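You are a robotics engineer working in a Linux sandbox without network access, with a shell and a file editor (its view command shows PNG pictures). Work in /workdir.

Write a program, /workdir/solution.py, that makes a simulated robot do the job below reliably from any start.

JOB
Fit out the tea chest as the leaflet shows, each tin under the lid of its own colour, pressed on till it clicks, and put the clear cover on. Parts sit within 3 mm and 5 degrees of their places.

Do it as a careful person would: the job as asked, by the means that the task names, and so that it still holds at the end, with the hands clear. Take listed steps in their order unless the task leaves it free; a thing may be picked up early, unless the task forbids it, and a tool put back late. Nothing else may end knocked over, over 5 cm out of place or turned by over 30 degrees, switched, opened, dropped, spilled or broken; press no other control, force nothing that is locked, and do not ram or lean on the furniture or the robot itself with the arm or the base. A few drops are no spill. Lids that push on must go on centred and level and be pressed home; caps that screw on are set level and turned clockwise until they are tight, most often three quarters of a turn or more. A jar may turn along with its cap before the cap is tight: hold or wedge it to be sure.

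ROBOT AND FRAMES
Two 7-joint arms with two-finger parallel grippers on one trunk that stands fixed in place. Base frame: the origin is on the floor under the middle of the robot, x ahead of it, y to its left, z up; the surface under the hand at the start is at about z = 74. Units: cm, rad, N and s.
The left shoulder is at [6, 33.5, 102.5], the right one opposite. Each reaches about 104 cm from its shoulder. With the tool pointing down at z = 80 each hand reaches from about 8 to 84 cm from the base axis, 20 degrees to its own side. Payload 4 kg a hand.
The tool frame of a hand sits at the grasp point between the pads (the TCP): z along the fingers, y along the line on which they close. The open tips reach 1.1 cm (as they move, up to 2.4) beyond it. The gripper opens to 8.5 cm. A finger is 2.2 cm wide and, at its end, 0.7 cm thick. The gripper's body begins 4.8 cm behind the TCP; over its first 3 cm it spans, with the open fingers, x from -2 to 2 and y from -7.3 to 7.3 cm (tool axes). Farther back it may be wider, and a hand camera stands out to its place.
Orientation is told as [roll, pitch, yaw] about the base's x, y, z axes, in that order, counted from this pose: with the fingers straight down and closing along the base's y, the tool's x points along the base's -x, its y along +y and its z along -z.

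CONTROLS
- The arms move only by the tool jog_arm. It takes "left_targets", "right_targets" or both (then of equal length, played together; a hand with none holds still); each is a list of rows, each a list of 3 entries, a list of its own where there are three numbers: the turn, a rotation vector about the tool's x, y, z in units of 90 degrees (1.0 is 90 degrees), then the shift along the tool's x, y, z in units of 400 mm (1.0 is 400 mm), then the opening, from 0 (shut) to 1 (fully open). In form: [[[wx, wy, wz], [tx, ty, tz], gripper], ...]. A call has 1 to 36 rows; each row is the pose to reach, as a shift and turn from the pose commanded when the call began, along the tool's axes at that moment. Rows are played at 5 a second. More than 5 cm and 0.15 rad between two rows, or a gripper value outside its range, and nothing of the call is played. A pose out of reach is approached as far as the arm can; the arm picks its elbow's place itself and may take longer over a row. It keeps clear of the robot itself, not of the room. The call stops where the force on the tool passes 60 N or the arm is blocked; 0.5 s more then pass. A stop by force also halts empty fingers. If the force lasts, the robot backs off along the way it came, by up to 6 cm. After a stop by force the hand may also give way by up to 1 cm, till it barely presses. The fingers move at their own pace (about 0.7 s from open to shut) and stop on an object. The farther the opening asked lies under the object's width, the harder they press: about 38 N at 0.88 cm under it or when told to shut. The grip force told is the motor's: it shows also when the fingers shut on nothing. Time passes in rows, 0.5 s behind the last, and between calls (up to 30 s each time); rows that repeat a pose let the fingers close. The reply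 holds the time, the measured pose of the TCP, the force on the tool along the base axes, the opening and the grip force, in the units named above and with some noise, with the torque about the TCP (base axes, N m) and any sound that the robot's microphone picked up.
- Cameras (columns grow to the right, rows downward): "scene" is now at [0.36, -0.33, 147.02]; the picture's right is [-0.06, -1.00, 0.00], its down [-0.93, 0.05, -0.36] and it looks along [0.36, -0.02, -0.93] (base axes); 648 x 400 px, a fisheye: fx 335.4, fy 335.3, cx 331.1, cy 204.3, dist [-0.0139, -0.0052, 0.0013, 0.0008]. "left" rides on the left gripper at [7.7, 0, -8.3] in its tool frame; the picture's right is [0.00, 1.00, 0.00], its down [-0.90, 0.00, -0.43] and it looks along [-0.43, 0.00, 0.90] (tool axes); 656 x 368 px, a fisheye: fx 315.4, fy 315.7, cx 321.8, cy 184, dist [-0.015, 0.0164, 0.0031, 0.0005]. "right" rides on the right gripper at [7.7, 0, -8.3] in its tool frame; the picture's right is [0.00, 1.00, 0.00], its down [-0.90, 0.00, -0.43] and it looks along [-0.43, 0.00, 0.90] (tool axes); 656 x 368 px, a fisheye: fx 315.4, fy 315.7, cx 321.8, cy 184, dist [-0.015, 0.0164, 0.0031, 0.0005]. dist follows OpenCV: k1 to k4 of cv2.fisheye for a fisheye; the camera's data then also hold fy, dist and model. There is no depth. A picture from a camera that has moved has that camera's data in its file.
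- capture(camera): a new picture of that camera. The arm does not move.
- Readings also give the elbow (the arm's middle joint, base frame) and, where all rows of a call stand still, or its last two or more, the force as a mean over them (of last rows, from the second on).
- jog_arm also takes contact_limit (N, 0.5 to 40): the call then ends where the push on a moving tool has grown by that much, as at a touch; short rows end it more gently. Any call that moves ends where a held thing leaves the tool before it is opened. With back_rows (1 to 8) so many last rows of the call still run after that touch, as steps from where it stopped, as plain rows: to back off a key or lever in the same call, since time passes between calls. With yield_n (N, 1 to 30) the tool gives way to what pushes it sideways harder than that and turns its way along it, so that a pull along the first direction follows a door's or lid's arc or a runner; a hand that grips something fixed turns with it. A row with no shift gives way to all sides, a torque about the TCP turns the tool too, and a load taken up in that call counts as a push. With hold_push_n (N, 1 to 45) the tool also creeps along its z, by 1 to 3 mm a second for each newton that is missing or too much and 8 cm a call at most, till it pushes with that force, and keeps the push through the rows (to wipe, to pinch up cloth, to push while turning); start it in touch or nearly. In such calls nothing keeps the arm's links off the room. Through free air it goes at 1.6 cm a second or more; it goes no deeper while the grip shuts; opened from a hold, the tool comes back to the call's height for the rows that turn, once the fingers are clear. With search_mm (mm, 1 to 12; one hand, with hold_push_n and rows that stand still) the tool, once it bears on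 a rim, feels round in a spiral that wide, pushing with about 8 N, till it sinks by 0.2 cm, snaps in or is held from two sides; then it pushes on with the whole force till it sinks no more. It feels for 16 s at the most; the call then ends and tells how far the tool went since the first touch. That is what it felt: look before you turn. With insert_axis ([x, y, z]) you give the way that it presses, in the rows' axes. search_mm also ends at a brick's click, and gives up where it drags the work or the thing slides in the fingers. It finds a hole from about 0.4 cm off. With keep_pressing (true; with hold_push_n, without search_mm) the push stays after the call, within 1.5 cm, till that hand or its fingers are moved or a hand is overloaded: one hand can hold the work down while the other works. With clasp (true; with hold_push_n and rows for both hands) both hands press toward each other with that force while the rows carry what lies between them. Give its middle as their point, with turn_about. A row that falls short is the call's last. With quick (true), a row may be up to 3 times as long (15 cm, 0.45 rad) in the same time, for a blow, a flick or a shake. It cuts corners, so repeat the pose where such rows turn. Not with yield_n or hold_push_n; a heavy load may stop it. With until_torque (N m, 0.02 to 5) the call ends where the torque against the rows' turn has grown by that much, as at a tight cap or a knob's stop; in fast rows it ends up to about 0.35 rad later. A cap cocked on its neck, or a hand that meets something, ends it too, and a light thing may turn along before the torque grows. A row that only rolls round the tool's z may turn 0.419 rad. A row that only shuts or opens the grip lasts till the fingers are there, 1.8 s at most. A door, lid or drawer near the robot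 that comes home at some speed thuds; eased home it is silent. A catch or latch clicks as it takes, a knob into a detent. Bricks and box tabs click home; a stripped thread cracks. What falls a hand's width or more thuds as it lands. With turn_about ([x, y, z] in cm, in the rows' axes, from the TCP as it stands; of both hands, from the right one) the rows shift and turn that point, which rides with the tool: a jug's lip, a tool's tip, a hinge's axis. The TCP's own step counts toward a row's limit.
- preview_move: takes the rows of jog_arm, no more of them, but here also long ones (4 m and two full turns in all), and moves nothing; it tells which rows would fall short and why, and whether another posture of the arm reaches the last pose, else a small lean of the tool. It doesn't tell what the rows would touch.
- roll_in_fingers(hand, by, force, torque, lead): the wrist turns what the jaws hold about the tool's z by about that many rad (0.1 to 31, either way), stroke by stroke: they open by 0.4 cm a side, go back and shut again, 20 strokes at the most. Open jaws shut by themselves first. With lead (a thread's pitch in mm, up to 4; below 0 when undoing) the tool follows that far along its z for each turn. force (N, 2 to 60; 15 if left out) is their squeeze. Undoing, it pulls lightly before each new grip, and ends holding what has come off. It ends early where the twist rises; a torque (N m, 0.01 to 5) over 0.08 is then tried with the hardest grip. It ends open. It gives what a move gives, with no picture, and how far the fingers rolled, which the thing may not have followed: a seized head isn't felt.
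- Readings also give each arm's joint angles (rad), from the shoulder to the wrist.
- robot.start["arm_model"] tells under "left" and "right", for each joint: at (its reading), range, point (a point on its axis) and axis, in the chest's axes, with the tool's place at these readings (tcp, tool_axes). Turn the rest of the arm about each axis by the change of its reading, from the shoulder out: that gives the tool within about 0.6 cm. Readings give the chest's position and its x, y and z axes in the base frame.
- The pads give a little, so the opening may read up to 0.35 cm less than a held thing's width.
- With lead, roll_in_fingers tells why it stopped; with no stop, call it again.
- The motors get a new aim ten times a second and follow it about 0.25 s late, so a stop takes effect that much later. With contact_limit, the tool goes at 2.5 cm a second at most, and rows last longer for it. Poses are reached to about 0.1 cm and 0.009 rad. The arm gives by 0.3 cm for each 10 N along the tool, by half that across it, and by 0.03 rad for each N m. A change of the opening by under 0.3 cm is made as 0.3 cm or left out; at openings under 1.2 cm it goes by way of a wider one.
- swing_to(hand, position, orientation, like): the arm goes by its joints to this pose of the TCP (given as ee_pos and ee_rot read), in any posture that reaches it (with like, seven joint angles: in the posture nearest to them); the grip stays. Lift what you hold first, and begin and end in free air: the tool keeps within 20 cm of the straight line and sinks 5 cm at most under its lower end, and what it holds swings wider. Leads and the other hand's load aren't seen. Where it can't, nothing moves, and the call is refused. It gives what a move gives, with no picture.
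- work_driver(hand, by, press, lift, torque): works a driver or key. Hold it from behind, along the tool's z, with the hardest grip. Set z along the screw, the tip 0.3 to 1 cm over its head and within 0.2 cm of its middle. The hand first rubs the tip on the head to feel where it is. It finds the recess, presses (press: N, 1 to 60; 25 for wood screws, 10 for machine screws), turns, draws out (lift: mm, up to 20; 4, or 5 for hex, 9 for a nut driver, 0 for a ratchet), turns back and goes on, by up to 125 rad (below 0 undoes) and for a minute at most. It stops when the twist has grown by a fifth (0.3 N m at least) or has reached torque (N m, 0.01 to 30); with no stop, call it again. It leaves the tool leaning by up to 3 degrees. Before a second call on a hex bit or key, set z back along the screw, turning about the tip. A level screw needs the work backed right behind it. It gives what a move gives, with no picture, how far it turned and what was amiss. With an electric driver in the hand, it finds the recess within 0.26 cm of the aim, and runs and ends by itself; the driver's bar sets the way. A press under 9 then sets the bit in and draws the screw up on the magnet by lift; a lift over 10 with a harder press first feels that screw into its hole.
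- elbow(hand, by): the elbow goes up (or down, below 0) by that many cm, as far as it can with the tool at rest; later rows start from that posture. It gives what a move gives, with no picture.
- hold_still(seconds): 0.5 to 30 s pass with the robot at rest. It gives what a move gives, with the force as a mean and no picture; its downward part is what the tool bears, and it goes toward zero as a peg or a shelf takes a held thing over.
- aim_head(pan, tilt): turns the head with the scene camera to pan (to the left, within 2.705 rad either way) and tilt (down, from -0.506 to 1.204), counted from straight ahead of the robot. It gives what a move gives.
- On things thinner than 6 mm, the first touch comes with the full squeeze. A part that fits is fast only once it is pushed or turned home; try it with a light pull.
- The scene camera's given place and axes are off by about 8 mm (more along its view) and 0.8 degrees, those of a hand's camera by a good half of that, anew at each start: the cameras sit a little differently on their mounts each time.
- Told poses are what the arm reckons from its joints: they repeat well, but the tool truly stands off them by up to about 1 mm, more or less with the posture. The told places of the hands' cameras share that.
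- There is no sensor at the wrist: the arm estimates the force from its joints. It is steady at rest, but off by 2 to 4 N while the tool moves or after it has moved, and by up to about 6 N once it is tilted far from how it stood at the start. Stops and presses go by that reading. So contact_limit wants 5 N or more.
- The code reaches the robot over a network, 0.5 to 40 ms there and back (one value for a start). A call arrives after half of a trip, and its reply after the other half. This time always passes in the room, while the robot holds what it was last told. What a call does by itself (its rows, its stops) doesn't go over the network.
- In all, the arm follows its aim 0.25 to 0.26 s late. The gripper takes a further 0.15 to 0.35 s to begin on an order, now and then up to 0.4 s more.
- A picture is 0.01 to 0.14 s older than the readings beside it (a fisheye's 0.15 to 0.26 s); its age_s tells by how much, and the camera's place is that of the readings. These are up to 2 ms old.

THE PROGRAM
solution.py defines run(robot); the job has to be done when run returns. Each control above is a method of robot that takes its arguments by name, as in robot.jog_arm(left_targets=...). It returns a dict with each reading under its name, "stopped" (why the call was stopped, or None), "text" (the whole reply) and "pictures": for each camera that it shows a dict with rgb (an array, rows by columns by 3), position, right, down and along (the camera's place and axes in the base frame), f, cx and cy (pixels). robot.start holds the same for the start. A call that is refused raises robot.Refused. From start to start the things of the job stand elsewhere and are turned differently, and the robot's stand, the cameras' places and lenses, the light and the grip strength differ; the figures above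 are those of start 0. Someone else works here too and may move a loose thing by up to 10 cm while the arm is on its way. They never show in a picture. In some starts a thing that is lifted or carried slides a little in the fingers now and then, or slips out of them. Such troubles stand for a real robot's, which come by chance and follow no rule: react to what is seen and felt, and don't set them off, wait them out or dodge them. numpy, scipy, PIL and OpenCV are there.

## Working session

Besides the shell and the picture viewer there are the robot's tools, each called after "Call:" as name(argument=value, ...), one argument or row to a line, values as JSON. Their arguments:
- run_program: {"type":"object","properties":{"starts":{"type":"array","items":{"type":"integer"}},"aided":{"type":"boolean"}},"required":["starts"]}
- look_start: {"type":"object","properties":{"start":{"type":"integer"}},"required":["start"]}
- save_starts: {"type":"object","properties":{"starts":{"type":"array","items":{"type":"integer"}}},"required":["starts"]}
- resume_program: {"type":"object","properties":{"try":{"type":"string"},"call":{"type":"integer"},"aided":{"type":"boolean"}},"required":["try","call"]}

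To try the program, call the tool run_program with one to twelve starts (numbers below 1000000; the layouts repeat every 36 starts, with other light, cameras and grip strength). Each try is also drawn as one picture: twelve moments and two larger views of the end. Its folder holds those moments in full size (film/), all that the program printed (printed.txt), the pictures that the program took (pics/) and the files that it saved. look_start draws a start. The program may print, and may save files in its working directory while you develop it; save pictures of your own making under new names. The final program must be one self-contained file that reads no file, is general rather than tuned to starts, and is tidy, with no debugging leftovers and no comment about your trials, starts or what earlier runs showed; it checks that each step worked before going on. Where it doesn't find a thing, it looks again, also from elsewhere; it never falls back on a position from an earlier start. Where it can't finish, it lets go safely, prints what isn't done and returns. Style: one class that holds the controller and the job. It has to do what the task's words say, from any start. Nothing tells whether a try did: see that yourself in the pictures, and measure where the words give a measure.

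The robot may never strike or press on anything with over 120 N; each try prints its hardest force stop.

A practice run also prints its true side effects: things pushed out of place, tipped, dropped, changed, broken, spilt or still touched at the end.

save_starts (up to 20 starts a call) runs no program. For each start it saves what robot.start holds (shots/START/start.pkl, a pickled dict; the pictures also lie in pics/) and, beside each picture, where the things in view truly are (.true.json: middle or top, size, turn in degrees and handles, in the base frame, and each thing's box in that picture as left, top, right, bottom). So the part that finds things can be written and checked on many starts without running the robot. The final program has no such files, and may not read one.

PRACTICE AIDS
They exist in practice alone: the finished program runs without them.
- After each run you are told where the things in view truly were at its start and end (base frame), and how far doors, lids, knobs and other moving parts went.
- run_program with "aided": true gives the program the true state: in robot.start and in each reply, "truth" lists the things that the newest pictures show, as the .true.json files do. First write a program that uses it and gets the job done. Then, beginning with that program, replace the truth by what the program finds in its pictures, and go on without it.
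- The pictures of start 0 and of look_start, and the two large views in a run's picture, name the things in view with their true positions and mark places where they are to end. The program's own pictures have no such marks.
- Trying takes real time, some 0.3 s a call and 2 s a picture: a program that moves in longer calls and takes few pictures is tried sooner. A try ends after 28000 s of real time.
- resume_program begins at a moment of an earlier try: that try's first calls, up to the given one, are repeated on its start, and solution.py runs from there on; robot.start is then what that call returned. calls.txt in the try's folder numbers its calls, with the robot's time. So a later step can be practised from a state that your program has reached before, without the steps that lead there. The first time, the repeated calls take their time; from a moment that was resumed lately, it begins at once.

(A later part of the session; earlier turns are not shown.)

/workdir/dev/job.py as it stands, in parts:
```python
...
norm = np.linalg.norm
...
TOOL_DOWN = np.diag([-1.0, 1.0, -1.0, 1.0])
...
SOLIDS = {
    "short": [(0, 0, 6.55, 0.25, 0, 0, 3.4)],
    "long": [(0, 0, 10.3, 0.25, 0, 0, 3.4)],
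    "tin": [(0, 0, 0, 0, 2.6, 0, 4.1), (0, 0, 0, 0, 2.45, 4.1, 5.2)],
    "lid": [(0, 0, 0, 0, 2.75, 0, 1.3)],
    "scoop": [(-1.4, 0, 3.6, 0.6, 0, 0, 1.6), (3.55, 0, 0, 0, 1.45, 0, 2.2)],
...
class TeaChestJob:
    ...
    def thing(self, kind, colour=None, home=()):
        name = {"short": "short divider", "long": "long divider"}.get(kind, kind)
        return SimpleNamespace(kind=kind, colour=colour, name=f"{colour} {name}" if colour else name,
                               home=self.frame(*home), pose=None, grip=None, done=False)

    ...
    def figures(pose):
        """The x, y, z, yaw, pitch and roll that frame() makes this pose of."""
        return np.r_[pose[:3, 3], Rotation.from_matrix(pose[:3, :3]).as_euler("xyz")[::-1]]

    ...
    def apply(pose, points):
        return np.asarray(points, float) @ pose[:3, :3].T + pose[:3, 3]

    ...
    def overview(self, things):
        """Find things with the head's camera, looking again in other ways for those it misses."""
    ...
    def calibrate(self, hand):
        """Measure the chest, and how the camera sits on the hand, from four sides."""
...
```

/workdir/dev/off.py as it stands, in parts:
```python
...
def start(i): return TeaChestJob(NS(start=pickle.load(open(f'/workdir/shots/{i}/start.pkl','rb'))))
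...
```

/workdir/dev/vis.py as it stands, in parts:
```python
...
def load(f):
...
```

```bash
cd /workdir && sed -n 400,800p dev/job.py
```

```text
        elif kind == "lid":
            rows = circle(eye, 0, 2.75, 1.3, ANY, BRIGHTNESS) + circle(eye, 0, 2.75, 0, None, ANY)
        elif kind == "scoop":
            rows = box(eye, -1.4, 3.6, 0.58, 1.55, ANY, None) + box(eye, -1.4, 3.6, 0.58, 0.05, None, ANY)
            rows = [r for r in rows if r[0] < 1.8] + circle(eye, 3.55, 1.26, 2.2, DARKNESS, DARKNESS)
        else:
            rows = box(eye, 0, 2.97, 0.67, 5.95, REDNESS, None) + box(eye, 0, 2.97, 0.67, 4.55, None, REDNESS)
        return np.array(rows, float).reshape(-1, 10)

    def trace(self, view, edges, pose, camera, reach):
        """Where the picture shows each edge, up to `reach` pixels to the side of its model."""
        at = self.project(view, self.apply(pose, edges[:, :3]), camera)
        along = self.project(view, self.apply(pose, edges[:, :3] + 0.1 * edges[:, 3:6]), camera) - at
        outward = self.project(view, self.apply(pose, edges[:, :3] + 0.1 * edges[:, 6:9]), camera) - at
        along /= norm(along, axis=1, keepdims=True)
        across = along[:, ::-1] * (-1, 1)
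        across *= np.sign((across * outward).sum(1, keepdims=True))
        steps = np.arange(-reach - 2, reach + 2.1, 0.5)
        strip = (at[:, None, None] + steps[:, None, None] * across[:, None, None]
                 + np.arange(-1.5, 2)[:, None] * along[:, None, None])
        profile = self.sample(view.rgb, strip).mean(2)
        profile /= profile.mean((1, 2), keepdims=True) + 10
        slope = gaussian_filter1d(profile, 1.4, axis=1, order=1)
        signals = np.array([slope[..., 1] - slope[..., 0], -slope.mean(2), slope.mean(2),
                            norm(slope, axis=2) / 1.5])
        rows = np.arange(len(edges))
        signal = signals[edges[:, 9].astype(int), rows]
        peak = (signal * (1 - 0.4 * (steps / reach) ** 2))[:, 4:-4].argmax(1) + 4
        around = peak[:, None] + (-1, 0, 1)
        peak = np.take_along_axis(around, np.take_along_axis(signal, around, 1).argmax(1)[:, None], 1)[:, 0]
        before, top, after = (signal[rows, peak + k] for k in (-1, 0, 1))
        offset = steps[peak] + 0.25 * (before - after) / np.minimum(before - 2 * top + after, -1e-9)
        found = (top > 0.01) & (top >= before) & (top >= after)
        return at + across * np.where(found, offset, 0)[:, None], across, found

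    def fit(self, views, thing, pose, slack, reaches, pivot=None, mount_slack=0.0):
        """Move the thing's model onto its edges in the views.

        `slack` is how far the pose may be off along and about the x, y, z of `pivot`, a frame on
        the thing (shifts, then yaw, pitch, roll). With `mount_slack` the camera's seat is fitted too.
        Gives the pose, the least share of the edges that a view confirms, and the camera's shift.
        """
        pivot = np.eye(4) if pivot is None else pivot
        slack = np.r_[slack, mount_slack * np.array([1, 1, 1, 0.02, 0.02, 0.02])]
        free = np.flatnonzero(slack)
        x = np.zeros(len(free))
        others = [s for s in self.scenery(thing) if s[1] is not SOLIDS["cover"]]
        own = SOLIDS[thing.kind][:1] if thing.kind == "cover" else SOLIDS[thing.kind]

        def unpack(values):
            change = np.zeros(12)
            change[free] = values * slack[free]
            return pose @ pivot @ self.frame(*change[:6]) @ inv(pivot), self.frame(*change[6:])

        def misses(values):
            moved, shift = unpack(values)
            return [((self.project(view, self.apply(moved, points), view.pose @ shift) - at) * across).sum(1)
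                    for view, points, at, across, _ in traces]

        sights = []
        for view in views:
            eye = view.pose[:3, 3]
            edges = self.outline(thing.kind, self.apply(inv(pose), eye))
            points = self.apply(pose, edges[:, :3] + 0.05 * edges[:, 6:9] + 0.04 * UP)
            beside = self.apply(pose, edges[:, :3] + 0.25 * edges[:, 6:9] + 0.04 * UP)
            seen = self.inside(view, self.project(view, points), 6)
            seen &= ~self.hidden(eye, points, others + view.fingers + [(pose, own)])
            seen &= ~self.hidden(eye, beside, others + view.fingers)
            if seen.sum() < 8:
                return pose, 0.0, np.eye(4)
            sights.append((view, edges[seen]))
        for reach in reaches:
            moved, shift = unpack(x)
            traces = []
            for view, edges in sights:
                at, across, found = self.trace(view, edges, moved, view.pose @ shift, reach)
                traces.append((view, edges[found, :3], at[found], across[found], len(edges)))
            for _ in range(4):
                miss = np.concatenate(misses(x))
                slopes = np.column_stack([(np.concatenate(misses(x + 1e-3 * e)) - miss) / 1e-3
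                                          for e in np.eye(len(x))])
                weight = 1 / (1 + (4 * miss / reach) ** 2)
                x -= np.linalg.solve(slopes.T @ (slopes * weight[:, None]) + np.eye(len(x)),
                                     slopes.T @ (weight * miss) + x)
        share = min((np.abs(miss) < 1.2).sum() / t[4] for miss, t in zip(misses(x), traces))
        moved, shift = unpack(x)
        return moved, share, shift

    def fit_flat(self, view, thing, pose, reaches=(9, 6, 4, 2.5, 2)):
        """Fit a thing that stands level at a known height."""
        slack = (1, 1, 0, 0 if thing.kind in ("tin", "lid") else 0.1, 0, 0)
        pose = self.fit([view], thing, pose, slack, reaches[:-2])[0]
        return self.fit([view], thing, pose, slack, reaches[-2:])[:2]

    # ---------------------------------------------------------------- moving

    def tool(self, hand):
        roll, pitch, yaw = self.state[hand + "_ee_rot"]
        return self.frame(*self.state[hand + "_ee_pos"], yaw, pitch, roll) @ TOOL_DOWN

    @staticmethod
    def to_wrist(hand, pose):
        """From the shoulder to the wrist, with the tool at this pose."""
        return pose[:3, 3] - WRIST_LENGTH * pose[:3, 2] - (6.0, 33.3 * SIDE[hand], 102.5)

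    def twist(self, hand, pose):
        """The tool's yaw from the arm's plane; the last joint ends near 0 and near a full turn."""
        arm = self.to_wrist(hand, pose)
        return (self.figures(pose @ TOOL_DOWN)[3] - np.arctan2(arm[1], arm[0])) % (2 * PI)

    def strain(self, hand, pose):
        """0 for a pose that is easy to reach, and about 1 for each cm that it is out of reach."""
        arm = self.to_wrist(hand, pose)
        length = norm(arm)
        fold = np.arccos(np.clip((length ** 2 + 31.4 ** 2 - 42.1 ** 2) / (2 * length * 31.4), -1, 1))
        rise = np.arcsin(arm[2] / length) - fold
        forearm = np.r_[np.cos(rise) * arm[:2] / norm(arm[:2]), np.sin(rise)]
        bend = np.arccos(forearm @ pose[:3, 2])
        return (max(0, length - REACH_MAX) + max(0, REACH_MIN - length)
                + 10 * (max(0, bend - 1.95) + max(0, 0.4 - bend))
                + 10 * max(0, abs(self.twist(hand, pose) - PI) - (PI - 0.4)))

    def jog(self, hand, poses, **options):
        """Play these poses; gives whether the hand got to the last one unhindered."""
        poses = list(poses)
        while poses:
            back, rows = inv(self.aim[hand]), []
            while poses and len(rows) < 36:
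                step = back @ poses[0]
                turn = Rotation.from_matrix(step[:3, :3]).as_rotvec()
                if rows and norm(turn) > 2.9:
                    break
                rows.append([(turn / (PI / 2)).tolist(), (step[:3, 3] / 40).tolist(),
                             float(np.clip(self.opening[hand] / 8.5, 0, 1))])
                self.aim[hand] = poses.pop(0)
            self.state = self.robot.jog_arm(**{hand + "_targets": rows}, **options)
            miss = inv(self.aim[hand]) @ self.tool(hand)
            if self.state["stopped"] or norm(miss[:3, 3]) > 0.5 or np.trace(miss[:3, :3]) < 2.999:
                self.aim[hand] = self.tool(hand)
                return False
        return True

    def line(self, start, end, step, whole_turns=0):
        """Poses on the straight way between two, at most `step` apart."""
        a, b = self.figures(start @ TOOL_DOWN), self.figures(end @ TOOL_DOWN)
        b[3] += 2 * PI * (np.round((a[3] - b[3]) / (2 * PI)) + whole_turns)
        count = int(np.ceil(max(norm(b[:3] - a[:3]) / step, np.abs(b[3:] - a[3:]).sum() / 0.14, 1)))
        return [self.frame(*(a + (b - a) * k / count)) @ TOOL_DOWN for k in range(1, count + 1)]

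    def move(self, hand, pose, step=2.0, rest=0, **options):
        return self.jog(hand, self.line(self.aim[hand], pose, step) + [pose] * rest, **options)

    def lowest(self, hand, pose):
        """Height of the lowest point of the hand or of what it holds, at this pose."""
        points = self.apply(pose, self.hand_points(0))
        part = self.held[hand]
        if part:
            corners = [(x + i * (a + r), y + j * (b + r), z) for x, y, a, b, r, *ends in SOLIDS[part.kind]
                       for i in (-1, 1) for j in (-1, 1) for z in ends]
            points = np.r_[points, self.apply(pose @ part.grip, corners)]
        return points[:, 2].min()

    def within_reach(self, hand, pose):
        """The pose, shifted level to or from the shoulder as far as the arm's reach asks."""
        arm = self.to_wrist(hand, pose)
        flat = norm(arm[:2])
        least, most = (np.sqrt(max(r ** 2 - arm[2] ** 2, 1)) for r in (REACH_MIN, REACH_MAX + 0.8))
        return self.frame(*(arm[:2] / flat * (np.clip(flat, least, most) - flat))) @ pose

    def travel(self, hand, goal, rest=3):
        """Go to a pose over the top of all things, turning the way that the wrist allows."""
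        start = self.aim[hand]
        up, over = (self.within_reach(hand, self.raised(p, max(0, CLEAR - self.lowest(hand, p))))
                    for p in (start, goal))
        yaws = [self.figures(p @ TOOL_DOWN)[3] for p in (up, over)]
        arms = [self.to_wrist(hand, p) for p in (up, over)]
        wanted = (self.twist(hand, over) - PI + SIDE[hand] * self.state[hand + "_joint angles"][6]
                  + np.arctan2(arms[1][1], arms[1][0]) - np.arctan2(arms[0][1], arms[0][0]))
        shortest = (yaws[1] - yaws[0] + PI) % (2 * PI) - PI
        across = self.line(up, over, 3.5, np.round((wanted - shortest) / (2 * PI)))
        across = [self.within_reach(hand, self.raised(p, max(0, CLEAR - self.lowest(hand, p)))) for p in across]
        poses = []
        for pose in [up, *across, goal]:
            last = poses[-1] if poses else start
            if np.abs(pose - last).max() > 1e-3:
                poses += self.line(last, pose, 2.0 if pose is up or pose is goal else 4.5)
        return self.jog(hand, poses + [goal] * rest)

    def set_opening(self, hand, width):
        self.opening[hand] = width
        self.jog(hand, [self.aim[hand]] * 2)

    def park(self, hand):
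        """Take a hand to its own side, out of the other's way and the head's view."""
        goal = self.frame(32, 47 * SIDE[hand], 98, PI) @ TOOL_DOWN
        if norm(self.aim[hand][:3, 3] - goal[:3, 3]) > 1:
            self.travel(hand, goal)

    def take_over(self, hand):
        self.park("left" if hand == "right" else "right")

    def viewpoint(self, hand, target, yaw, distance):
        """A pose in reach from which the hand's camera looks at the target."""
        mount = self.mount[hand]
        poses = []
        for pitch in (0, 0.2, -0.2, 0.4):
            for roll in (0, 0.15, -0.15, 0.3, -0.3):
                pose = self.frame(yaw=yaw, pitch=pitch, roll=roll) @ TOOL_DOWN
                pose[:3, 3] = target - pose[:3, :3] @ (mount[:3, 3] + distance * mount[:3, 2])
                poses.append((self.strain(hand, pose) + abs(pitch) + 1.5 * abs(roll), pose))
        return self.within_reach(hand, min(poses, key=lambda p: p[0])[1])

    # ---------------------------------------------------------------- taking stock

    def overview(self, things):
        """Find things with the head's camera, looking again in other ways for those it misses."""
        for hand in SIDE:
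            self.park(hand)
        for pan, tilt in ((0, 1.0), (0.3, 0.9), (-0.3, 0.9), (0, 1.2)):
            self.robot.aim_head(pan=pan, tilt=tilt)
            self.state = self.robot.hold_still(seconds=0.5)
            view = self.look("scene")
            missing = []
            for thing in things:
                pose, score = self.search(view, thing)
                if score > 0.55:
                    self.note(thing, pose)
                else:
                    missing.append(thing)
            things = missing
            if not things:
                break
        return things

    def note(self, thing, pose):
        """Record a thing's pose, with those of the parts that it carries."""
        if thing is self.chest and thing.pose is not None:
            if pose[:3, 0] @ thing.pose[:3, 0] < 0:
                pose = pose @ self.frame(yaw=PI)
            for part in self.parts:
                if part.done:
                    part.pose = pose @ inv(thing.pose) @ part.pose
        if thing is self.rack:
            for divider, y in zip(self.dividers, RACK_ROWS):
                if not divider.done:
                    divider.pose = pose @ self.frame(0, y, RACK_FLOOR)
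        thing.pose = pose

    def calibrate(self, hand):
        """Measure the chest, and how the camera sits on the hand, from four sides."""
        self.take_over(hand)
        for _ in range(3):
            middle = self.apply(self.chest.pose, 3 * UP)
            bearing = np.arctan2(middle[1] - 33.3 * SIDE[hand], middle[0] - 6)
            twists = [0.8, 2.35, 3.9, 5.45]
            views = []
            for twist in twists[::1 if self.twist(hand, self.aim[hand]) < PI else -1]:
                self.travel(hand, self.viewpoint(hand, middle, bearing + twist, 23))
                views.append(self.look(hand))
            pose, score = self.search(views[-1], self.chest, middle)
            pose = self.fit_flat(views[-1], self.chest, pose, (12, 9, 6, 4, 3))[0]
            for reaches in ((16, 12, 8, 5), (4, 2.5, 2)):
                pose, share, shift = self.fit(views, self.chest, pose, (1, 1, 0, 0.1, 0, 0), reaches,
                                              mount_slack=0.5)
                for view in views:
                    view.pose = view.pose @ shift
            if share > 0.6:
                self.mount[hand] = inv(views[0].tool) @ views[0].pose
                self.chest.pose = max((pose, pose @ self.frame(yaw=PI)),
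                                      key=lambda p: self.slot_contrast(views, p))
                return
            self.overview([self.chest])
        raise RuntimeError("the chest could not be measured")

    def slot_contrast(self, views, pose):
        """How much darker than the rim beside them the slots are, with the chest at this pose."""
        slots = [(x, s * 6.4, RIM, 1, 0, 0) for x in SLOTS for s in (-1, 1)] + [(-12.0, 0, RIM, 0, 1, 0)]
        slots = np.array(slots)
        points = self.apply(pose, slots[:, None, :3] + np.array([[-0.8], [0], [0.8]]) * slots[:, None, 3:])
        contrast = 0.0
        for view in views:
            pixels = self.project(view, points)
            seen = self.inside(view, pixels, 3).all(1)
            seen &= ~self.hidden(view.pose[:3, 3], points[:, 1], view.fingers)
            light = np.log(self.sample(view.rgb, pixels).mean(2).clip(5))[seen]
            contrast += (np.minimum(light[:, 0], light[:, 2]) - light[:, 1]).sum()
        return contrast

    def locate(self, view, part):
        """Measure a part that lies about where it was last seen; gives whether it was found."""
        if part.kind in HALF_LENGTH:
            pose, score = self.search(view, self.rack, self.rack.pose[:3, 3])
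            if score < 0.5:
                return False
            self.note(self.rack, pose)
            pose = part.pose
        else:
            pose, score = self.search(view, part, part.pose[:3, 3])
            if score < 0.5:
                return False
        part.pose, share = self.fit_flat(view, part, pose)
        return share > 0.5

    # ---------------------------------------------------------------- planning a grasp

    def grasps(self, part):
        """Ways to hold a part: cost, width, and the tool's pose in the part's frame."""
        kind, width = part.kind, WIDTH[part.kind]
        spots = {"short": [(0, 1.9, 0), (0, 1.9, PI)], "long": [(-1.95, 1.9, 0), (4.65, 1.9, PI)],
                 "tin": [(0, 4.2, 0)], "lid": [(0, 0.25, 0)],
                 "scoop": [(-2.5, 0.5, 0), (-2.5, 0.5, PI)], "cover": [(0, 4.7, 0), (0, 4.7, PI)]}[kind]
        for x, z, yaw in spots:
            for lean in (0, 0.1, -0.1, 0.2, -0.2, 0.3, -0.3, 0.4, 0.5):
                lift = 0 if kind in HALF_LENGTH else 1.1 * abs(np.sin(lean))
                pose = self.frame(x, 0, z + lift, yaw, lean) @ self.frame(z=self.tip(width)) @ TOOL_DOWN
                yield 4 * abs(lean), width, pose

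    def homes(self, part):
        """The poses that a part may have in the chest."""
        turns = {"short": (0, PI), "cover": (0, PI), "long": (0,), "scoop": (0,)}.get(
            part.kind, PI / 4 + np.arange(4) * PI / 2)
        return [self.chest.pose @ part.home @ self.frame(yaw=turn) for turn in turns]

    def reach_cost(self, hand, pose, lift):
        return 5 * max(self.strain(hand, pose), self.strain(hand, self.raised(pose, lift)))

    def plan(self, part):
        """The best hand and grasp for taking the part from where it is to where it belongs."""
        is_round = part.kind in ("tin", "lid")
        turns = np.arange(24) * PI / 12 if is_round else [0]
        tilts = (0, 0.03, -0.03, 0.06, -0.06, 0.09, -0.09) if part.kind in HALF_LENGTH else [0]
        scenery = self.scenery(part)
        options = []
        for cost, width, grasp in self.grasps(part):
            opening = width + OPENING[part.kind] - WIDTH[part.kind]
            points = np.r_[self.hand_points(opening), self.hand_points(width)]
            tips = self.apply(grasp, self.tip(width) * UP)
            picks = [part.pose @ self.frame(*tips, turn, 0, tilt) @ self.frame(*-tips) @ grasp
                     for turn in turns for tilt in tilts]
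            room = self.clearance(np.array([self.apply(p, points) for p in picks]), scenery).min(1)
            extras = 6 * np.maximum(0, 1.2 - room) + 30 * np.abs(np.tile(tilts, len(turns)))
            for hand in SIDE:
                places = [home @ grasp for home in self.homes(part)]
                costs = [self.reach_cost(hand, p, 5) for p in places]
                twists = np.array([self.twist(hand, p) for p in places])
                now = self.twist(hand, self.aim[hand])
                for pick, extra in zip(picks, extras):
                    twist = self.twist(hand, pick)
                    total = (cost + extra + self.reach_cost(hand, pick, 4) + 0.1 * abs(twist - now)
                             + 0.01 * norm(self.to_wrist(hand, pick))
                             + min(costs + 0.15 * np.abs(twists - twist) + 0.15 * np.abs(twists - PI)))
                    options.append(SimpleNamespace(cost=total, hand=hand, pick=pick, grasp=grasp,
                                                   width=width, opening=opening))
        return min(options, key=lambda option: option.cost)

    # ---------------------------------------------------------------- picking up

    def holds(self, hand):
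        part = self.held[hand]
        return part is not None and abs(self.state[hand + "_width"] - part.width + 0.05) < 0.4

    def pick(self, part):
        """Look at the part from just above, take it and lift it; gives the hand, or None."""
        plan = self.plan(part)
        for _ in range(5):
            hand = plan.hand
            self.take_over(hand)
            self.opening[hand] = 8.5
            self.travel(hand, self.within_reach(hand, self.raised(plan.pick, 6.5)))
            expected = part.pose
            if not self.locate(self.look(hand), part):
                if self.overview([self.rack if part.kind in HALF_LENGTH else part]):
                    return None
                plan = self.plan(part)
                continue
            plan = self.plan(part)
            if plan.hand == hand and norm((part.pose - expected)[:3, 3]) < 3.5:
                break
        else:
            return None
        self.opening[hand] = plan.opening
        height = SOLIDS[part.kind][-1 if part.kind == "tin" else 0][6] + part.pose[2, 3]
        above = self.raised(plan.pick, height + 1.2 - self.lowest(hand, plan.pick))
        if abs(self.twist(hand, above) - self.twist(hand, self.aim[hand])) > 0.5:
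            self.travel(hand, above)
        else:
            self.move(hand, above, rest=2)
        if not self.move(hand, plan.pick, step=0.5, contact_limit=10):
            self.move(hand, self.raised(self.aim[hand], 3))
            return None
        self.set_opening(hand, max(0, plan.width - 1.0))
        part.grip = inv(self.tool(hand)) @ part.pose
        nominal = inv(plan.grasp)
        nominal[[0, 2], 3] = part.grip[[0, 2], 3]
        part.grip, part.width = nominal, plan.width
        self.held[hand] = part
        if self.holds(hand):
            self.move(hand, self.within_reach(hand, self.raised(self.aim[hand], 2.0)), step=0.7)
        if not self.holds(hand):
            self.release(hand)
            return None
```

```bash
cd /workdir && sed -n 800,910p dev/job.py; cat dev/off.py dev/t5.py dev/base.py dev/sheet.py; cat runs/005_start0/calls.txt | head -20; ls runs/005_start0
```

```text
            return None
        part.pose = None
        return hand

    def release(self, hand, by=1.0):
        """Open the fingers a little and draw them up and away."""
        part, self.held[hand] = self.held[hand], None
        self.set_opening(hand, max(self.state[hand + "_width"], part.width) + by)
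        self.move(hand, self.within_reach(hand, self.raised(self.aim[hand], 3.5)), step=1.2)

    # ---------------------------------------------------------------- putting in place

    def measure_grip(self, view, part):
        """Find how the part sits in the fingers; gives whether it was seen there."""
        pivot = inv(part.grip) @ self.frame(z=self.tip(part.width) - 0.5)
        spin = 0 if part.kind in ("tin", "lid") else 0.01
        pose, share, _ = self.fit([view], part, view.tool @ part.grip, (0.2, 0.1, 0.1, spin, 0.01, 0.003),
                                  (10, 6, 4, 3), pivot)
        if share > 0.5:
            part.grip = inv(view.tool) @ pose
        part.pose = view.tool @ part.grip
        return share > 0.5

    def measure_chest(self, view):
        pose, share = self.fit_flat(view, self.chest, self.chest.pose, (6, 4, 3, 2))
        if share > 0.5:
            self.note(self.chest, pose)
        return share > 0.5

    def place(self, hand, part):
        """Carry the part to the chest, line it up by sight and put it in; gives whether it is home."""
        now = self.twist(hand, self.aim[hand])
        home = min(self.homes(part), key=lambda h: self.reach_cost(hand, h @ inv(part.grip), 5)
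                   + 0.15 * abs(self.twist(hand, h @ inv(part.grip)) - now)
                   + 0.15 * abs(self.twist(hand, h @ inv(part.grip)) - PI))
        home = inv(self.chest.pose) @ home
        depth = {"lid": 1.1, "cover": 3.5, "tin": 3.45}.get(part.kind, RIM - FLOOR)
        for _ in range(3):
            hover = self.raised(self.chest.pose @ home @ inv(part.grip), depth + 2.5)
            if part.kind == "lid":
                hover = self.raised(hover, 1.0) @ self.frame(x=-3.0)
            part.pose = None
            self.travel(hand, self.within_reach(hand, hover))
            if not self.holds(hand):
                return False
            view = self.look(hand)
            self.measure_grip(view, part)
            self.measure_chest(view)
            target = self.chest.pose @ home
            if part.kind == "lid":
                tin = self.tins[part.colour]
                pose, share = self.fit_flat(view, tin, tin.pose)
                if share > 0.5:
                    tin.pose = pose
                target[:2, 3] = tin.pose[:2, 3]
            goal = target @ inv(part.grip)
            self.move(hand, self.raised(goal, depth + 0.5), step=1.2, rest=2)
            self.move(hand, self.raised(goal, -0.4), step=0.4, contact_limit=8)
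            short = self.tool(hand)[2, 3] - goal[2, 3]
            if part.kind == "lid" and short < 0.9:
                self.jog(hand, [self.aim[hand]] * 8, hold_push_n=28)
                self.aim[hand] = self.tool(hand)
                short = self.tool(hand)[2, 3] - goal[2, 3]
            if not self.holds(hand):
                return False
            if short < 0.25:
                part.pose = target
                self.release(hand, 0.5 if part.kind == "scoop" else 1.0)
                return True
            self.move(hand, self.raised(goal, depth + 1), step=0.7)
        return False

    # ---------------------------------------------------------------- the job

    def install(self, part):
        for _ in range(3):
            hand = self.pick(part)
            if hand is None:
                continue
            if self.place(hand, part):
                part.done = True
                return
            break
        raise RuntimeError(f"the {part.name} could not be put in its place")

    def run(self):
        try:
            missing = self.overview([self.chest, self.rack, self.leaflet, *self.parts[4:]])
            if missing:
                raise RuntimeError("not found: " + ", ".join(t.name for t in missing))
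            for hand in ("right", "left"):
                self.calibrate(hand)
            for part in self.parts:
                self.install(part)
        except (RuntimeError, self.robot.Refused) as trouble:
            print("Stopped:", trouble)
        for hand in SIDE:
            self.park(hand)
        left = [part.name for part in self.parts if not part.done]
        print("Not done: " + ", ".join(left) if left else "The tea chest is fitted out.")


def run(robot):
    TeaChestJob(robot).run()
import sys,pickle,json,glob,time; sys.path.insert(0,'/workdir/dev')
import numpy as np, cv2
from types import SimpleNamespace as NS
import job; from job import *
np.set_printoptions(precision=2,suppress=True,linewidth=170)
def start(i): return TeaChestJob(NS(start=pickle.load(open(f'/workdir/shots/{i}/start.pkl','rb'))))
def draw(J,view,kind,pose,im=None,s=2,col=None):
    if im is None: im=cv2.resize((255*(view.rgb[:,:,::-1]/255.)**0.75).astype(np.uint8),None,fx=s,fy=s,interpolation=cv2.INTER_CUBIC)
    if kind is None: return im
    e=J.outline(kind,J.apply(inv(pose),view.pose[:3,3]))
    for u,k in zip(J.project(view,J.apply(pose,e[:,:3])),e[:,9]):
        cv2.circle(im,tuple(int(round(x*16)) for x in (u+0.5)*s-0.5),12,col or [(255,0,255),(255,255,0),(0,255,255),(0,0,255)][int(k)],-1,cv2.LINE_AA,4)
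    return im
from off import *
for i in map(int,sys.argv[1:]):
    J=start(i); v=J.view_of('scene',J.robot.start['pictures']['scene'])
    T={t['name']:t for t in json.load(open(f'/workdir/shots/{i}/pics/000_scene.true.json'))['things']}
    t0=time.time(); out=[]
    for th in [J.chest,J.rack,J.leaflet,*J.parts[4:]]:
        p,s=J.search(v,th); f=J.figures(p)
        n={'chest':'tea chest','scoop':'tea scoop','cover':'clear chest cover','tin':f'{th.colour} tea tin','lid':f'{th.colour} tin lid','rack':'long divider'}.get(th.kind)
        if th.kind=='rack': f=J.figures(p@J.frame(0,4.5))
        if n in T:
            e=norm(f[:2]-T[n]['centre'][:2]); dy=(np.degrees(f[3])-T[n]['yaw']-(90 if th.kind=='scoop' else 0)+90)%180-90
            out.append(f"{th.name}:{s:.2f}/{e:.1f}"+('' if th.colour else f'/{dy:.0f}')+('!!' if e>3 else ''))
        else: out.append(f"{th.name}:{s:.2f}@{f[0]:.0f},{f[1]:.0f}"+('' if th.colour else f',{np.degrees(f[3]):.0f}'))
    print(i,f'{time.time()-t0:.1f}s',' '.join(out))
import numpy as np, cv2, pickle, time
from scipy.spatial.transform import Rotation as Rot
R0=np.diag([-1.,1,-1])
def rot(yaw=0,pitch=0,roll=0): return Rot.from_euler('xyz',[roll,pitch,yaw]).as_matrix()@R0
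CAM=np.array([7.7,0,-8.3]); ALONG=np.array([-0.43,0,0.903])
class B:
    def __init__(s,robot):
        s.r=robot; s.last=dict(robot.start); s.g={'left':1.,'right':1.}; s.n=0
        s.cmd={h:s.pose(h) for h in s.g}
    def pose(s,h):
        return np.array(s.last[h+'_ee_pos'],float), Rot.from_euler('xyz',s.last[h+'_ee_rot']).as_matrix()@R0
    def move(s,h,p=None,R=None,g=None,step=4.0,hold=0,**kw):
        p0,Ra=s.cmd[h]; p=np.array(p0 if p is None else p,float)
        if R is None: R=Ra
        if g is not None: s.g[h]=g
        w=Rot.from_matrix(Ra.T@R).as_rotvec(); t=Ra.T@(p-p0)
        n=int(max(1,np.ceil(np.linalg.norm(t)/step),np.ceil(np.linalg.norm(w)/0.14)))
        rows=[[list(w*k/n/(np.pi/2)),list(t*k/n/40),s.g[h]] for k in range(1,n+1)]
        rows+= [rows[-1]]*hold
        s.last=s.r.jog_arm(**{h+'_targets':rows},**kw)
        pm,Rm=s.pose(h); ep=pm-p; er=Rot.from_matrix(Rm@R.T).as_rotvec()
        s.cmd[h]=(p,R)
        if s.last['stopped'] or np.linalg.norm(ep)>0.4: s.cmd[h]=(pm,Rm)
        if s.last['stopped'] or np.linalg.norm(ep)>0.2 or getattr(s,'verbose',0): print(h,np.round(p,2),'err',np.round(ep,2),np.round(er,3),'F',s.last[h+'_wrist_force'],'w',s.last[h+'_width'],'q',s.last[h+'_joint angles'],s.last['stopped'])
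        return s.last
    def look(s,h,t,R,d,name=None):
        s.move(h,np.array(t)-R@(CAM+ALONG*d),R,hold=3)
        if name: s.snap(h,name)
    def snap(s,c,name):
        r=s.r.capture(camera=c)
        pic=r['pictures'][c]
        pickle.dump(dict(pic=pic,hand=c,truth=r.get('truth'),read={k:v for k,v in s.last.items() if k!='pictures'}),open(name+'.pkl','wb'))
        return pic
import pickle,sys,numpy as np,cv2
cam=sys.argv[1]; ids=[int(a) for a in sys.argv[3:]]
ims=[]
for i in ids:
    d=pickle.load(open(f'shots/{i}/start.pkl','rb'))
    im=d['pictures'][cam]['rgb'][:,:,::-1].copy()
    cv2.putText(im,str(i),(10,30),0,1,(0,255,255),2)
    ims.append(im)
while len(ims)%3: ims.append(ims[0]*0)
cv2.imwrite(sys.argv[2],np.vstack([np.hstack(ims[i:i+3]) for i in range(0,len(ims),3)]))
1 2.5 s jog_arm
2 2.5 s capture
3 4.9 s jog_arm
4 4.9 s capture
5 7.2 s jog_arm
6 7.2 s capture
7 8.9 s jog_arm
8 8.9 s capture
9 11.2 s jog_arm
10 11.2 s capture
11 13.8 s jog_arm
12 13.8 s capture
13 15.6 s jog_arm
14 15.6 s capture
15 18.1 s jog_arm
16 18.1 s capture
17 20.5 s jog_arm
18 20.5 s capture
19 24.0 s jog_arm
20 24.0 s capture
calls.txt
chest_left_00.pkl
chest_left_01.pkl
chest_left_02.pkl
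chest_left_03.pkl
chest_left_04.pkl
chest_left_05.pkl
chest_left_06.pkl
chest_left_07.pkl
chest_left_08.pkl
chest_left_09.pkl
chest_left_10.pkl
chest_left_11.pkl
chest_right_00.pkl
chest_right_01.pkl
chest_right_02.pkl
chest_right_03.pkl
chest_right_04.pkl
chest_right_05.pkl
chest_right_06.pkl
chest_right_07.pkl
chest_right_08.pkl
chest_right_09.pkl
chest_right_10.pkl
chest_right_11.pkl
cover_0.pkl
cover_1.pkl
cover_2.pkl
cover_3.pkl
cover_4.pkl
film
film.png
leaf_a.pkl
leaf_b.pkl
lid_0.pkl
lid_1.pkl
lid_2.pkl
pics
printed.txt
rack_0.pkl
rack_1.pkl
rack_2.pkl
rack_3.pkl
rack_4.pkl
rack_5.pkl
scoop_0.pkl
scoop_1.pkl
scoop_2.pkl
scoop_3.pkl
solution.py
tin_0.pkl
tin_1.pkl
tin_2.pkl
tin_3.pkl
```

View /workdir/start0/pics/000_scene.png

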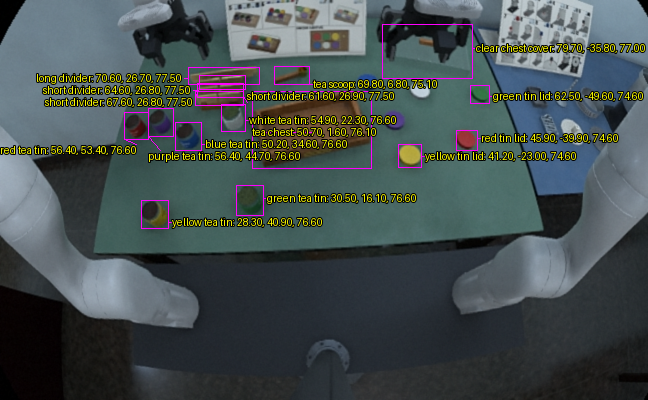

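```bash
cd /workdir && ls runs/005_start0/pics | head; cat runs/005_start0/pics/001*.json | head -40; python3 - <<'E'
import pickle
d=pickle.load(open('runs/005_start0/rack_0.pkl','rb'))
print(d['read'].keys()); print(d['read']['text']); print(d['truth'][:2] if d['truth'] else None); print({k:v for k,v in d['pic'].items() if k!='rgb'})
E
df -h /workdir | tail -1
```

```text
000_left.json
000_left.png
000_right.json
000_right.png
000_scene.json
000_scene.png
002_right.json
002_right.png
004_right.json
004_right.png
dict_keys(['stopped', 'text', 'time_s', 'left_ee_pos', 'left_ee_rot', 'left_wrist_force', 'left_mean force', 'left_wrist_torque', 'left_width', 'left_finger_force', 'left_joint angles', 'left_elbow', 'right_ee_pos', 'right_ee_rot', 'right_wrist_force', 'right_mean force', 'right_wrist_torque', 'right_width', 'right_finger_force', 'right_joint angles', 'right_elbow', "left joints allow a turn about the tool's z of", 'chest position', 'chest axes', 'head pan, tilt', 'truth'])
time_s: 122.8
left_ee_pos: [65.19, 26.77, 87.74]
left_ee_rot: [-0.004, 0.0, 0.3]
left_wrist_force: [-1.6, 0.7, 0.4]
left_mean force: [-1.25, 0.34, -0.07]
left_wrist_torque: [-0.18, -0.2, -0.04]
left_width: 8.52
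left_finger_force: 0.1
left_joint angles: [0.08, 0.819, -0.044, 1.164, 0.031, 1.157, 2.719]
left_elbow: [36.59, 31.09, 131.21]
right_ee_pos: [40.01, -39.99, 100.05]
right_ee_rot: [0.005, 0.0, -0.502]
right_wrist_force: [0.8, 0.9, -1.4]
right_mean force: [0.76, 0.77, -1.25]
right_wrist_torque: [-0.01, 0.17, 0.0]
right_width: 8.52
right_finger_force: 0.0
right_joint angles: [-1.051, 0.293, -1.056, 1.831, 0.271, 1.173, 2.548]
right_elbow: [11.01, -43.5, 142.91]
left joints allow a turn about the tool's z of: [0.698, -6.283]
chest position: [-0.02, -0.02, 102.48]
chest axes: [[1.0, 0.0, 0.0], [0.0, 1.0, 0.0], [0.0, 0.0, 1.0]]
head pan, tilt: [-0.056, 1.201]
[{'name': 'tea chest', 'centre': [50.7, 1.6, 76.1], 'size': [27.3, 16.1, 4.2], 'yaw': -79.0, 'tilt': 0, 'foot_top_z': [74.0, 78.2]}, {'name': 'short divider', 'centre': [61.6, 26.9, 77.5], 'size': [13.1, 0.5, 3.4], 'yaw': -91.0, 'tilt': 0, 'foot_top_z': [75.8, 79.2]}]
{'position': array([57.74, 24.51, 95.93]), 'right': array([-0.295 ,  0.9555, -0.0046]), 'down': array([0.8624, 0.2684, 0.4293]), 'along': array([ 0.4114,  0.1227, -0.9032]), 'f': 315.4, 'cx': 321.8, 'cy': 184.0, 'fy': 315.7, 'dist': array([-0.015 ,  0.0164,  0.0031,  0.0005]), 'model': 'fisheye', 'age_s': 0.232}
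/dev/vda        252G  1.5G   80G   2% /cat: 'runs/005_start0/pics/001*.json': No such file or directory
```

```bash
cd /workdir && cat > dev/hook.py <<'E'


# ======================= DEBUG HOOK (dev only) =======================
import pickle, sys, time, base64, traceback
np.set_printoptions(precision=2, suppress=True, linewidth=200)
RESUME = None
ONLY = None
KEEP = ("mount", "held", "opening", "aim", "chest", "rack", "leaflet", "dividers", "tins", "lids", "scoop", "cover", "parts")


class Tap:
    def __init__(s, robot):
        s._r = robot; s.n = 0; s.start = robot.start; s.Refused = robot.Refused; s.truth = robot.start.get("truth"); s.t = 0

    def __getattr__(s, name):
        f = getattr(s._r, name)
        def call(**kw):
            s.n += 1
            r = f(**kw)
            if r.get("truth"): s.truth = r["truth"]
            s.t = r.get("time_s", s.t)
            if name not in ("capture", "preview_move"):
                hand = "left" if "left_targets" in kw else "right" if "right_targets" in kw else kw.get("hand")
                extra = {k: v for k, v in kw.items() if not k.endswith("_targets")}
                odd = [l for l in r["text"].split("\n") if not l.startswith(("time_s", "left_", "right_", "chest ", "head pan", "left joints allow", "right joints allow"))]
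                who = [fr.name for fr in traceback.extract_stack() if fr.name not in ("call", "run", "jog", "<module>")][-2:]
                line = f"  [{s.n}] t{s.t:.0f} {'>'.join(who)} {name if name != 'jog_arm' else len(kw[hand + '_targets'])} {extra or ''}"
                if hand:
                    line += f" {hand[0].upper()} {np.array(r[hand + '_ee_pos'])} {np.round(r[hand + '_ee_rot'], 3).tolist()} F{r[hand + '_wrist_force']} w{r[hand + '_width']} g{r[hand + '_finger_force']}"
                print(line + ("  !! " + " | ".join(odd) if odd else ""))
            return r
        return call


def fig(J, p):
    f = J.figures(p)
    return f"({f[0]:.2f} {f[1]:.2f} {f[2]:.2f} | {np.degrees(f[3]):.1f} {np.degrees(f[4]):.1f} {np.degrees(f[5]):.1f})"


class Debug(TeaChestJob):
    def __init__(self, robot):
        super().__init__(Tap(robot))
        self.log = []
        if RESUME:
            d = pickle.loads(base64.b64decode(RESUME))
            self.robot.n = d["n"]
            self.__dict__.update(d["job"])
            if "left_ee_pos" not in self.state:
                self.state = d["state"]
            self.resumed = True

    def snapshot(self, tag, **more):
        job = {k: v for k, v in self.__dict__.items() if k not in ("robot", "state", "log", "resumed")}
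        state = {k: v for k, v in self.state.items() if k not in ("pictures", "arm_model")}
        self.log.append(pickle.dumps(dict(n=self.robot.n, tag=tag, job=job, state=state, truth=self.robot.truth, **more)))

    def look(self, camera):
        v = super().look(camera)
        who = [fr.name for fr in traceback.extract_stack() if fr.name not in ("run", "look", "<module>")][-1]
        print(f"  [{self.robot.n}] look {camera} ({who})")
        self.snapshot("look", camera=camera, who=who, lens={k: x for k, x in v.lens.items() if k != "rgb"})
        return v

    def true_of(self, th):
        n = {"chest": "tea chest", "scoop": "tea scoop", "cover": "clear chest cover", "tin": f"{th.colour} tea tin", "lid": f"{th.colour} tin lid", "long": "long divider", "short": "short divider"}.get(th.kind)
        return [t for t in self.robot.truth or [] if t["name"] == n]

    def versus(self, th, pose):
        c = self.true_of(th)
        if not c: return ""
        h = max(s[6] for s in SOLIDS[th.kind])
        mid = self.apply(pose, (0, 0, h / 2))
        t = min(c, key=lambda t: norm(mid - t["centre"]))
        dy = (np.degrees(self.figures(pose)[3]) - t["yaw"] - (90 if th.kind == "scoop" else 0) + 90) % 180 - 90
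        return f" err{mid - t['centre']}" + ("" if th.colour else f" {dy:.1f}deg") + (f" truetilt {t['tilt']}" if t.get("tilt") else "")

    def search(self, view, thing, *a, **k):
        r = super().search(view, thing, *a, **k)
        print(f"    search {thing.name} {r[1]:.2f} {fig(self, r[0])}{self.versus(thing, r[0])}")
        return r

    def fit(self, views, thing, *a, **k):
        r = super().fit(views, thing, *a, **k)
        self.last_fit = None
        print(f"    fit {thing.name} {r[1]:.2f} {fig(self, r[0])}{self.versus(thing, r[0])}" + (f" shift {fig(self, r[2])}" if len(views) > 1 else ""))
        return r

    def plan(self, part, *a, **k):
        r = super().plan(part, *a, **k)
        print(f"    plan {part.name} {r.hand} cost {r.cost:.1f} pick {fig(self, r.pick @ TOOL_DOWN)}")
        return r

    def install(self, part):
        print(f"=== {part.name} (call {self.robot.n})")
        self.snapshot("install", part=part.name)
        if ONLY and not any(o in part.name for o in ONLY): return
        return super().install(part)

    def take_stock(self):
        if not RESUME: super().take_stock()


def run(robot):
    job = Debug(robot)
    t0 = time.process_time()
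    try:
        job.run()
    except Exception:
        traceback.print_exc(file=sys.stdout)
    print("calls", job.robot.n, "cpu", round(time.process_time() - t0), "robot time", job.robot.t)
    pickle.dump(job.log, open("log.pkl", "wb"))
E
cat > dev/mk.py <<'E'
#!/usr/bin/env python3
# mk.py clean | dbg [only=a,b] [resume=RUN:CALL]
import sys,pickle,base64
src=open('/workdir/dev/job.py').read()
if sys.argv[1]!='clean':
    hook=open('/workdir/dev/hook.py').read()
    for a in sys.argv[2:]:
        k,v=a.split('=')
        if k=='only': hook=hook.replace('ONLY = None',f'ONLY = {v.split(",")!r}')
        if k=='resume':
            run,n=v.split(':')
            L=[b for b in pickle.load(open(f'/workdir/runs/{run}/log.pkl','rb')) if (d:=pickle.loads(b))['tag']=='install' and d['n']==int(n)]
            hook=hook.replace('RESUME = None',f'RESUME = {base64.b64encode(L[0]).decode()!r}')
        if k=='extra': hook+=open(v).read()
    src+=hook
open('/workdir/solution.py','w').write(src)
compile(src,'solution.py','exec'); print('ok',len(src.split('\n')))
E
chmod +x dev/mk.py
python3 - <<'E'
p='/workdir/dev/job.py'; s=open(p).read()
s=s.replace('''    def run(self):
        try:
            missing = self.overview([self.chest, self.rack, self.leaflet, *self.parts[4:]])
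            if missing:
                raise RuntimeError("not found: " + ", ".join(t.name for t in missing))
            for hand in ("right", "left"):
                self.calibrate(hand)
            for part in self.parts:
                self.install(part)
''','''    def take_stock(self):
        missing = self.overview([self.chest, self.rack, self.leaflet, *self.parts[4:]])
        if missing:
            raise RuntimeError("not found: " + ", ".join(t.name for t in missing))
        for hand in ("right", "left"):
            self.calibrate(hand)

    def run(self):
        try:
            self.take_stock()
            for part in self.parts:
                if not part.done:
                    self.install(part)
''')
open(p,'w').write(s)
E
dev/mk.py dbg
```

```text
ok 1019
```

Call:
run_program(
  starts=[0],
  aided=true,
)

```text
start 0: the program ran to its end; ended at 45 s after 20 calls; force stops 0; side effects: none; picture: runs/006_start0/film.png
truly, at the start (base frame, cm): tea chest middle [50.7, 1.6, 76.1], turned -79.0 degrees; short divider middle [61.6, 26.9, 77.5], turned -91.0 degrees; short divider middle [64.6, 26.8, 77.5], turned -91.0 degrees; short divider middle [67.6, 26.8, 77.5], turned -91.0 degrees; long divider middle [70.6, 26.7, 77.5], turned -91.0 degrees; red tea tin middle [56.4, 53.4, 76.6], turned -93.0 degrees; green tea tin middle [30.5, 16.1, 76.6], turned 10.0 degrees; yellow tea tin middle [28.3, 40.9, 76.6], turned 19.0 degrees; blue tea tin middle [50.2, 34.6, 76.6], turned -108.0 degrees; white tea tin middle [54.9, 22.3, 76.6], turned 67.0 degrees; purple tea tin middle [56.4, 44.7, 76.6], turned 112.0 degrees; tea scoop middle [69.8, 6.8, 75.1], turned -161.0 degrees; clear chest cover middle [79.7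, -35.8, 77.0], turned 78.0 degrees; red tin lid middle [45.9, -39.9, 74.6], turned -133.0 degrees; green tin lid middle [62.5, -49.6, 74.6], turned 58.0 degrees; yellow tin lid middle [41.2, -23.0, 74.6], turned 61.0 degrees
truly, at the end (base frame, cm): tea chest middle [50.7, 1.6, 76.1], turned -79.0 degrees; short divider middle [61.6, 26.9, 77.5], turned -91.0 degrees; short divider middle [64.6, 26.8, 77.5], turned -91.0 degrees; short divider middle [67.6, 26.8, 77.5], turned -91.0 degrees; long divider middle [70.6, 26.7, 77.5], turned -91.0 degrees; red tea tin middle [56.4, 53.4, 76.6], turned -93.0 degrees; green tea tin middle [30.5, 16.1, 76.6], turned 10.0 degrees; yellow tea tin middle [28.3, 40.9, 76.6], turned 19.0 degrees; blue tea tin middle [50.2, 34.6, 76.6], turned -108.0 degrees; white tea tin middle [54.9, 22.3, 76.6], turned 67.0 degrees; purple tea tin middle [56.4, 44.7, 76.6], turned 112.0 degrees; tea scoop middle [69.8, 6.8, 75.1], turned -161.0 degrees; clear chest cover middle [79.7, -35.8, 77.0], turned 78.0 degrees; red tin lid middle [45.9, -39.9, 74.6], turned -133.0 degrees; green tin lid middle [62.5, -49.6, 74.6], turned 58.0 degrees; yellow tin lid middle [41.2, -23.0, 74.6], turned 61.0 degrees
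) err[-0.92  0.76  0.  ]
    search white tin 0.90 (54.20 23.24 74.00 | -156.0 0.0 0.0) err[-0.7   0.94  0.  ]
    search purple tin 0.28 (82.08 -4.40 74.00 | 176.9 0.0 0.0) err[ 25.68 -49.1    0.  ]
    search red lid 0.92 (44.80 -38.96 74.00 | 137.7 0.0 0.0) err[-1.1   0.94  0.05]
    search green lid 0.93 (62.04 -48.72 74.00 | 141.0 0.0 0.0) err[-0.46  0.88  0.05]
    search yellow lid 0.97 (40.04 -22.04 74.00 | 150.0 0.0 0.0) err[-1.16  0.96  0.05]
    search blue lid 0.98 (65.52 -14.48 74.00 | 167.2 0.0 0.0)
    search white lid 0.97 (62.00 -29.36 74.00 | 154.0 0.0 0.0)
    search purple lid 0.97 (51.44 -20.08 74.00 | 157.9 0.0 0.0)
    search scoop 0.76 (68.24 7.48 74.00 | -79.0 0.0 0.0) err[-1.56  0.68  0.  ] -8.0deg
    search cover 0.80 (38.40 11.00 74.00 | 74.0 0.0 0.0) err[-41.3  46.8   0. ] -4.0deg
  [8] t22 take_stock>overview aim_head {'pan': 0.3, 'tilt': 0.9}
  [9] t23 take_stock>overview hold_still {'seconds': 0.5}
  [10] look scene (overview)
    search red tin 0.14 (83.80 -2.72 74.00 | 176.4 0.0 0.0) err[ 27.4  -56.12   0.  ]
    search purple tin 0.28 (80.84 -4.76 74.00 | 174.8 0.0 0.0) err[ 24.44 -49.46   0.  ]
  [11] t25 take_stock>overview aim_head {'pan': -0.3, 'tilt': 0.9}
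  [12] t26 take_stock>overview hold_still {'seconds': 0.5}
  [13] look scene (overview)
    search red tin 0.24 (49.08 -41.12 74.00 | 140.4 0.0 0.0) err[ -7.32 -94.52   0.  ]
    search purple tin 0.30 (82.28 -4.08 74.00 | 178.8 0.0 0.0) err[ 25.88 -48.78   0.  ]
  [14] t27 take_stock>overview aim_head {'pan': 0, 'tilt': 1.2}
  [15] t28 take_stock>overview hold_still {'seconds': 0.5}
  [16] look scene (overview)
    search red tin 0.11 (83.40 -5.20 74.00 | 176.4 0.0 0.0) err[ 27.  -58.6   0. ]
    search purple tin 0.28 (81.28 -4.40 74.00 | 176.9 0.0 0.0) err[ 24.88 -49.1    0.  ]
Stopped: not found: red tin, purple tin
  [17] t33 park>travel 21  L [32.97 45.68 98.51] [-0.002, -0.002, -1.082] F[-1.3, 0.5, 0.7] w8.52 g0.0
  [18] t37 park>travel 18  L [31.99 47.   97.99] [0.005, -0.002, 3.14] F[0.2, -1.1, -0.7] w8.52 g0.1
  [19] t42 park>travel 21  R [ 34.06 -41.04 100.1 ] [-0.003, -0.006, -1.501] F[1.1, -0.3, 0.5] w8.52 g0.1
  [20] t45 park>travel 15  R [ 31.98 -46.97  98.16] [0.003, -0.002, 3.142] F[1.5, 2.5, 0.0] w8.52 g0.0
Not done: short divider, short divider, short divider, long divider, red tin, green tin, yellow tin, blue tin, white tin, purple tin, red lid, green lid, yellow lid, blue lid, white lid, purple lid, scoop, cover
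calls 20 cpu 2 robot time 45.1
```

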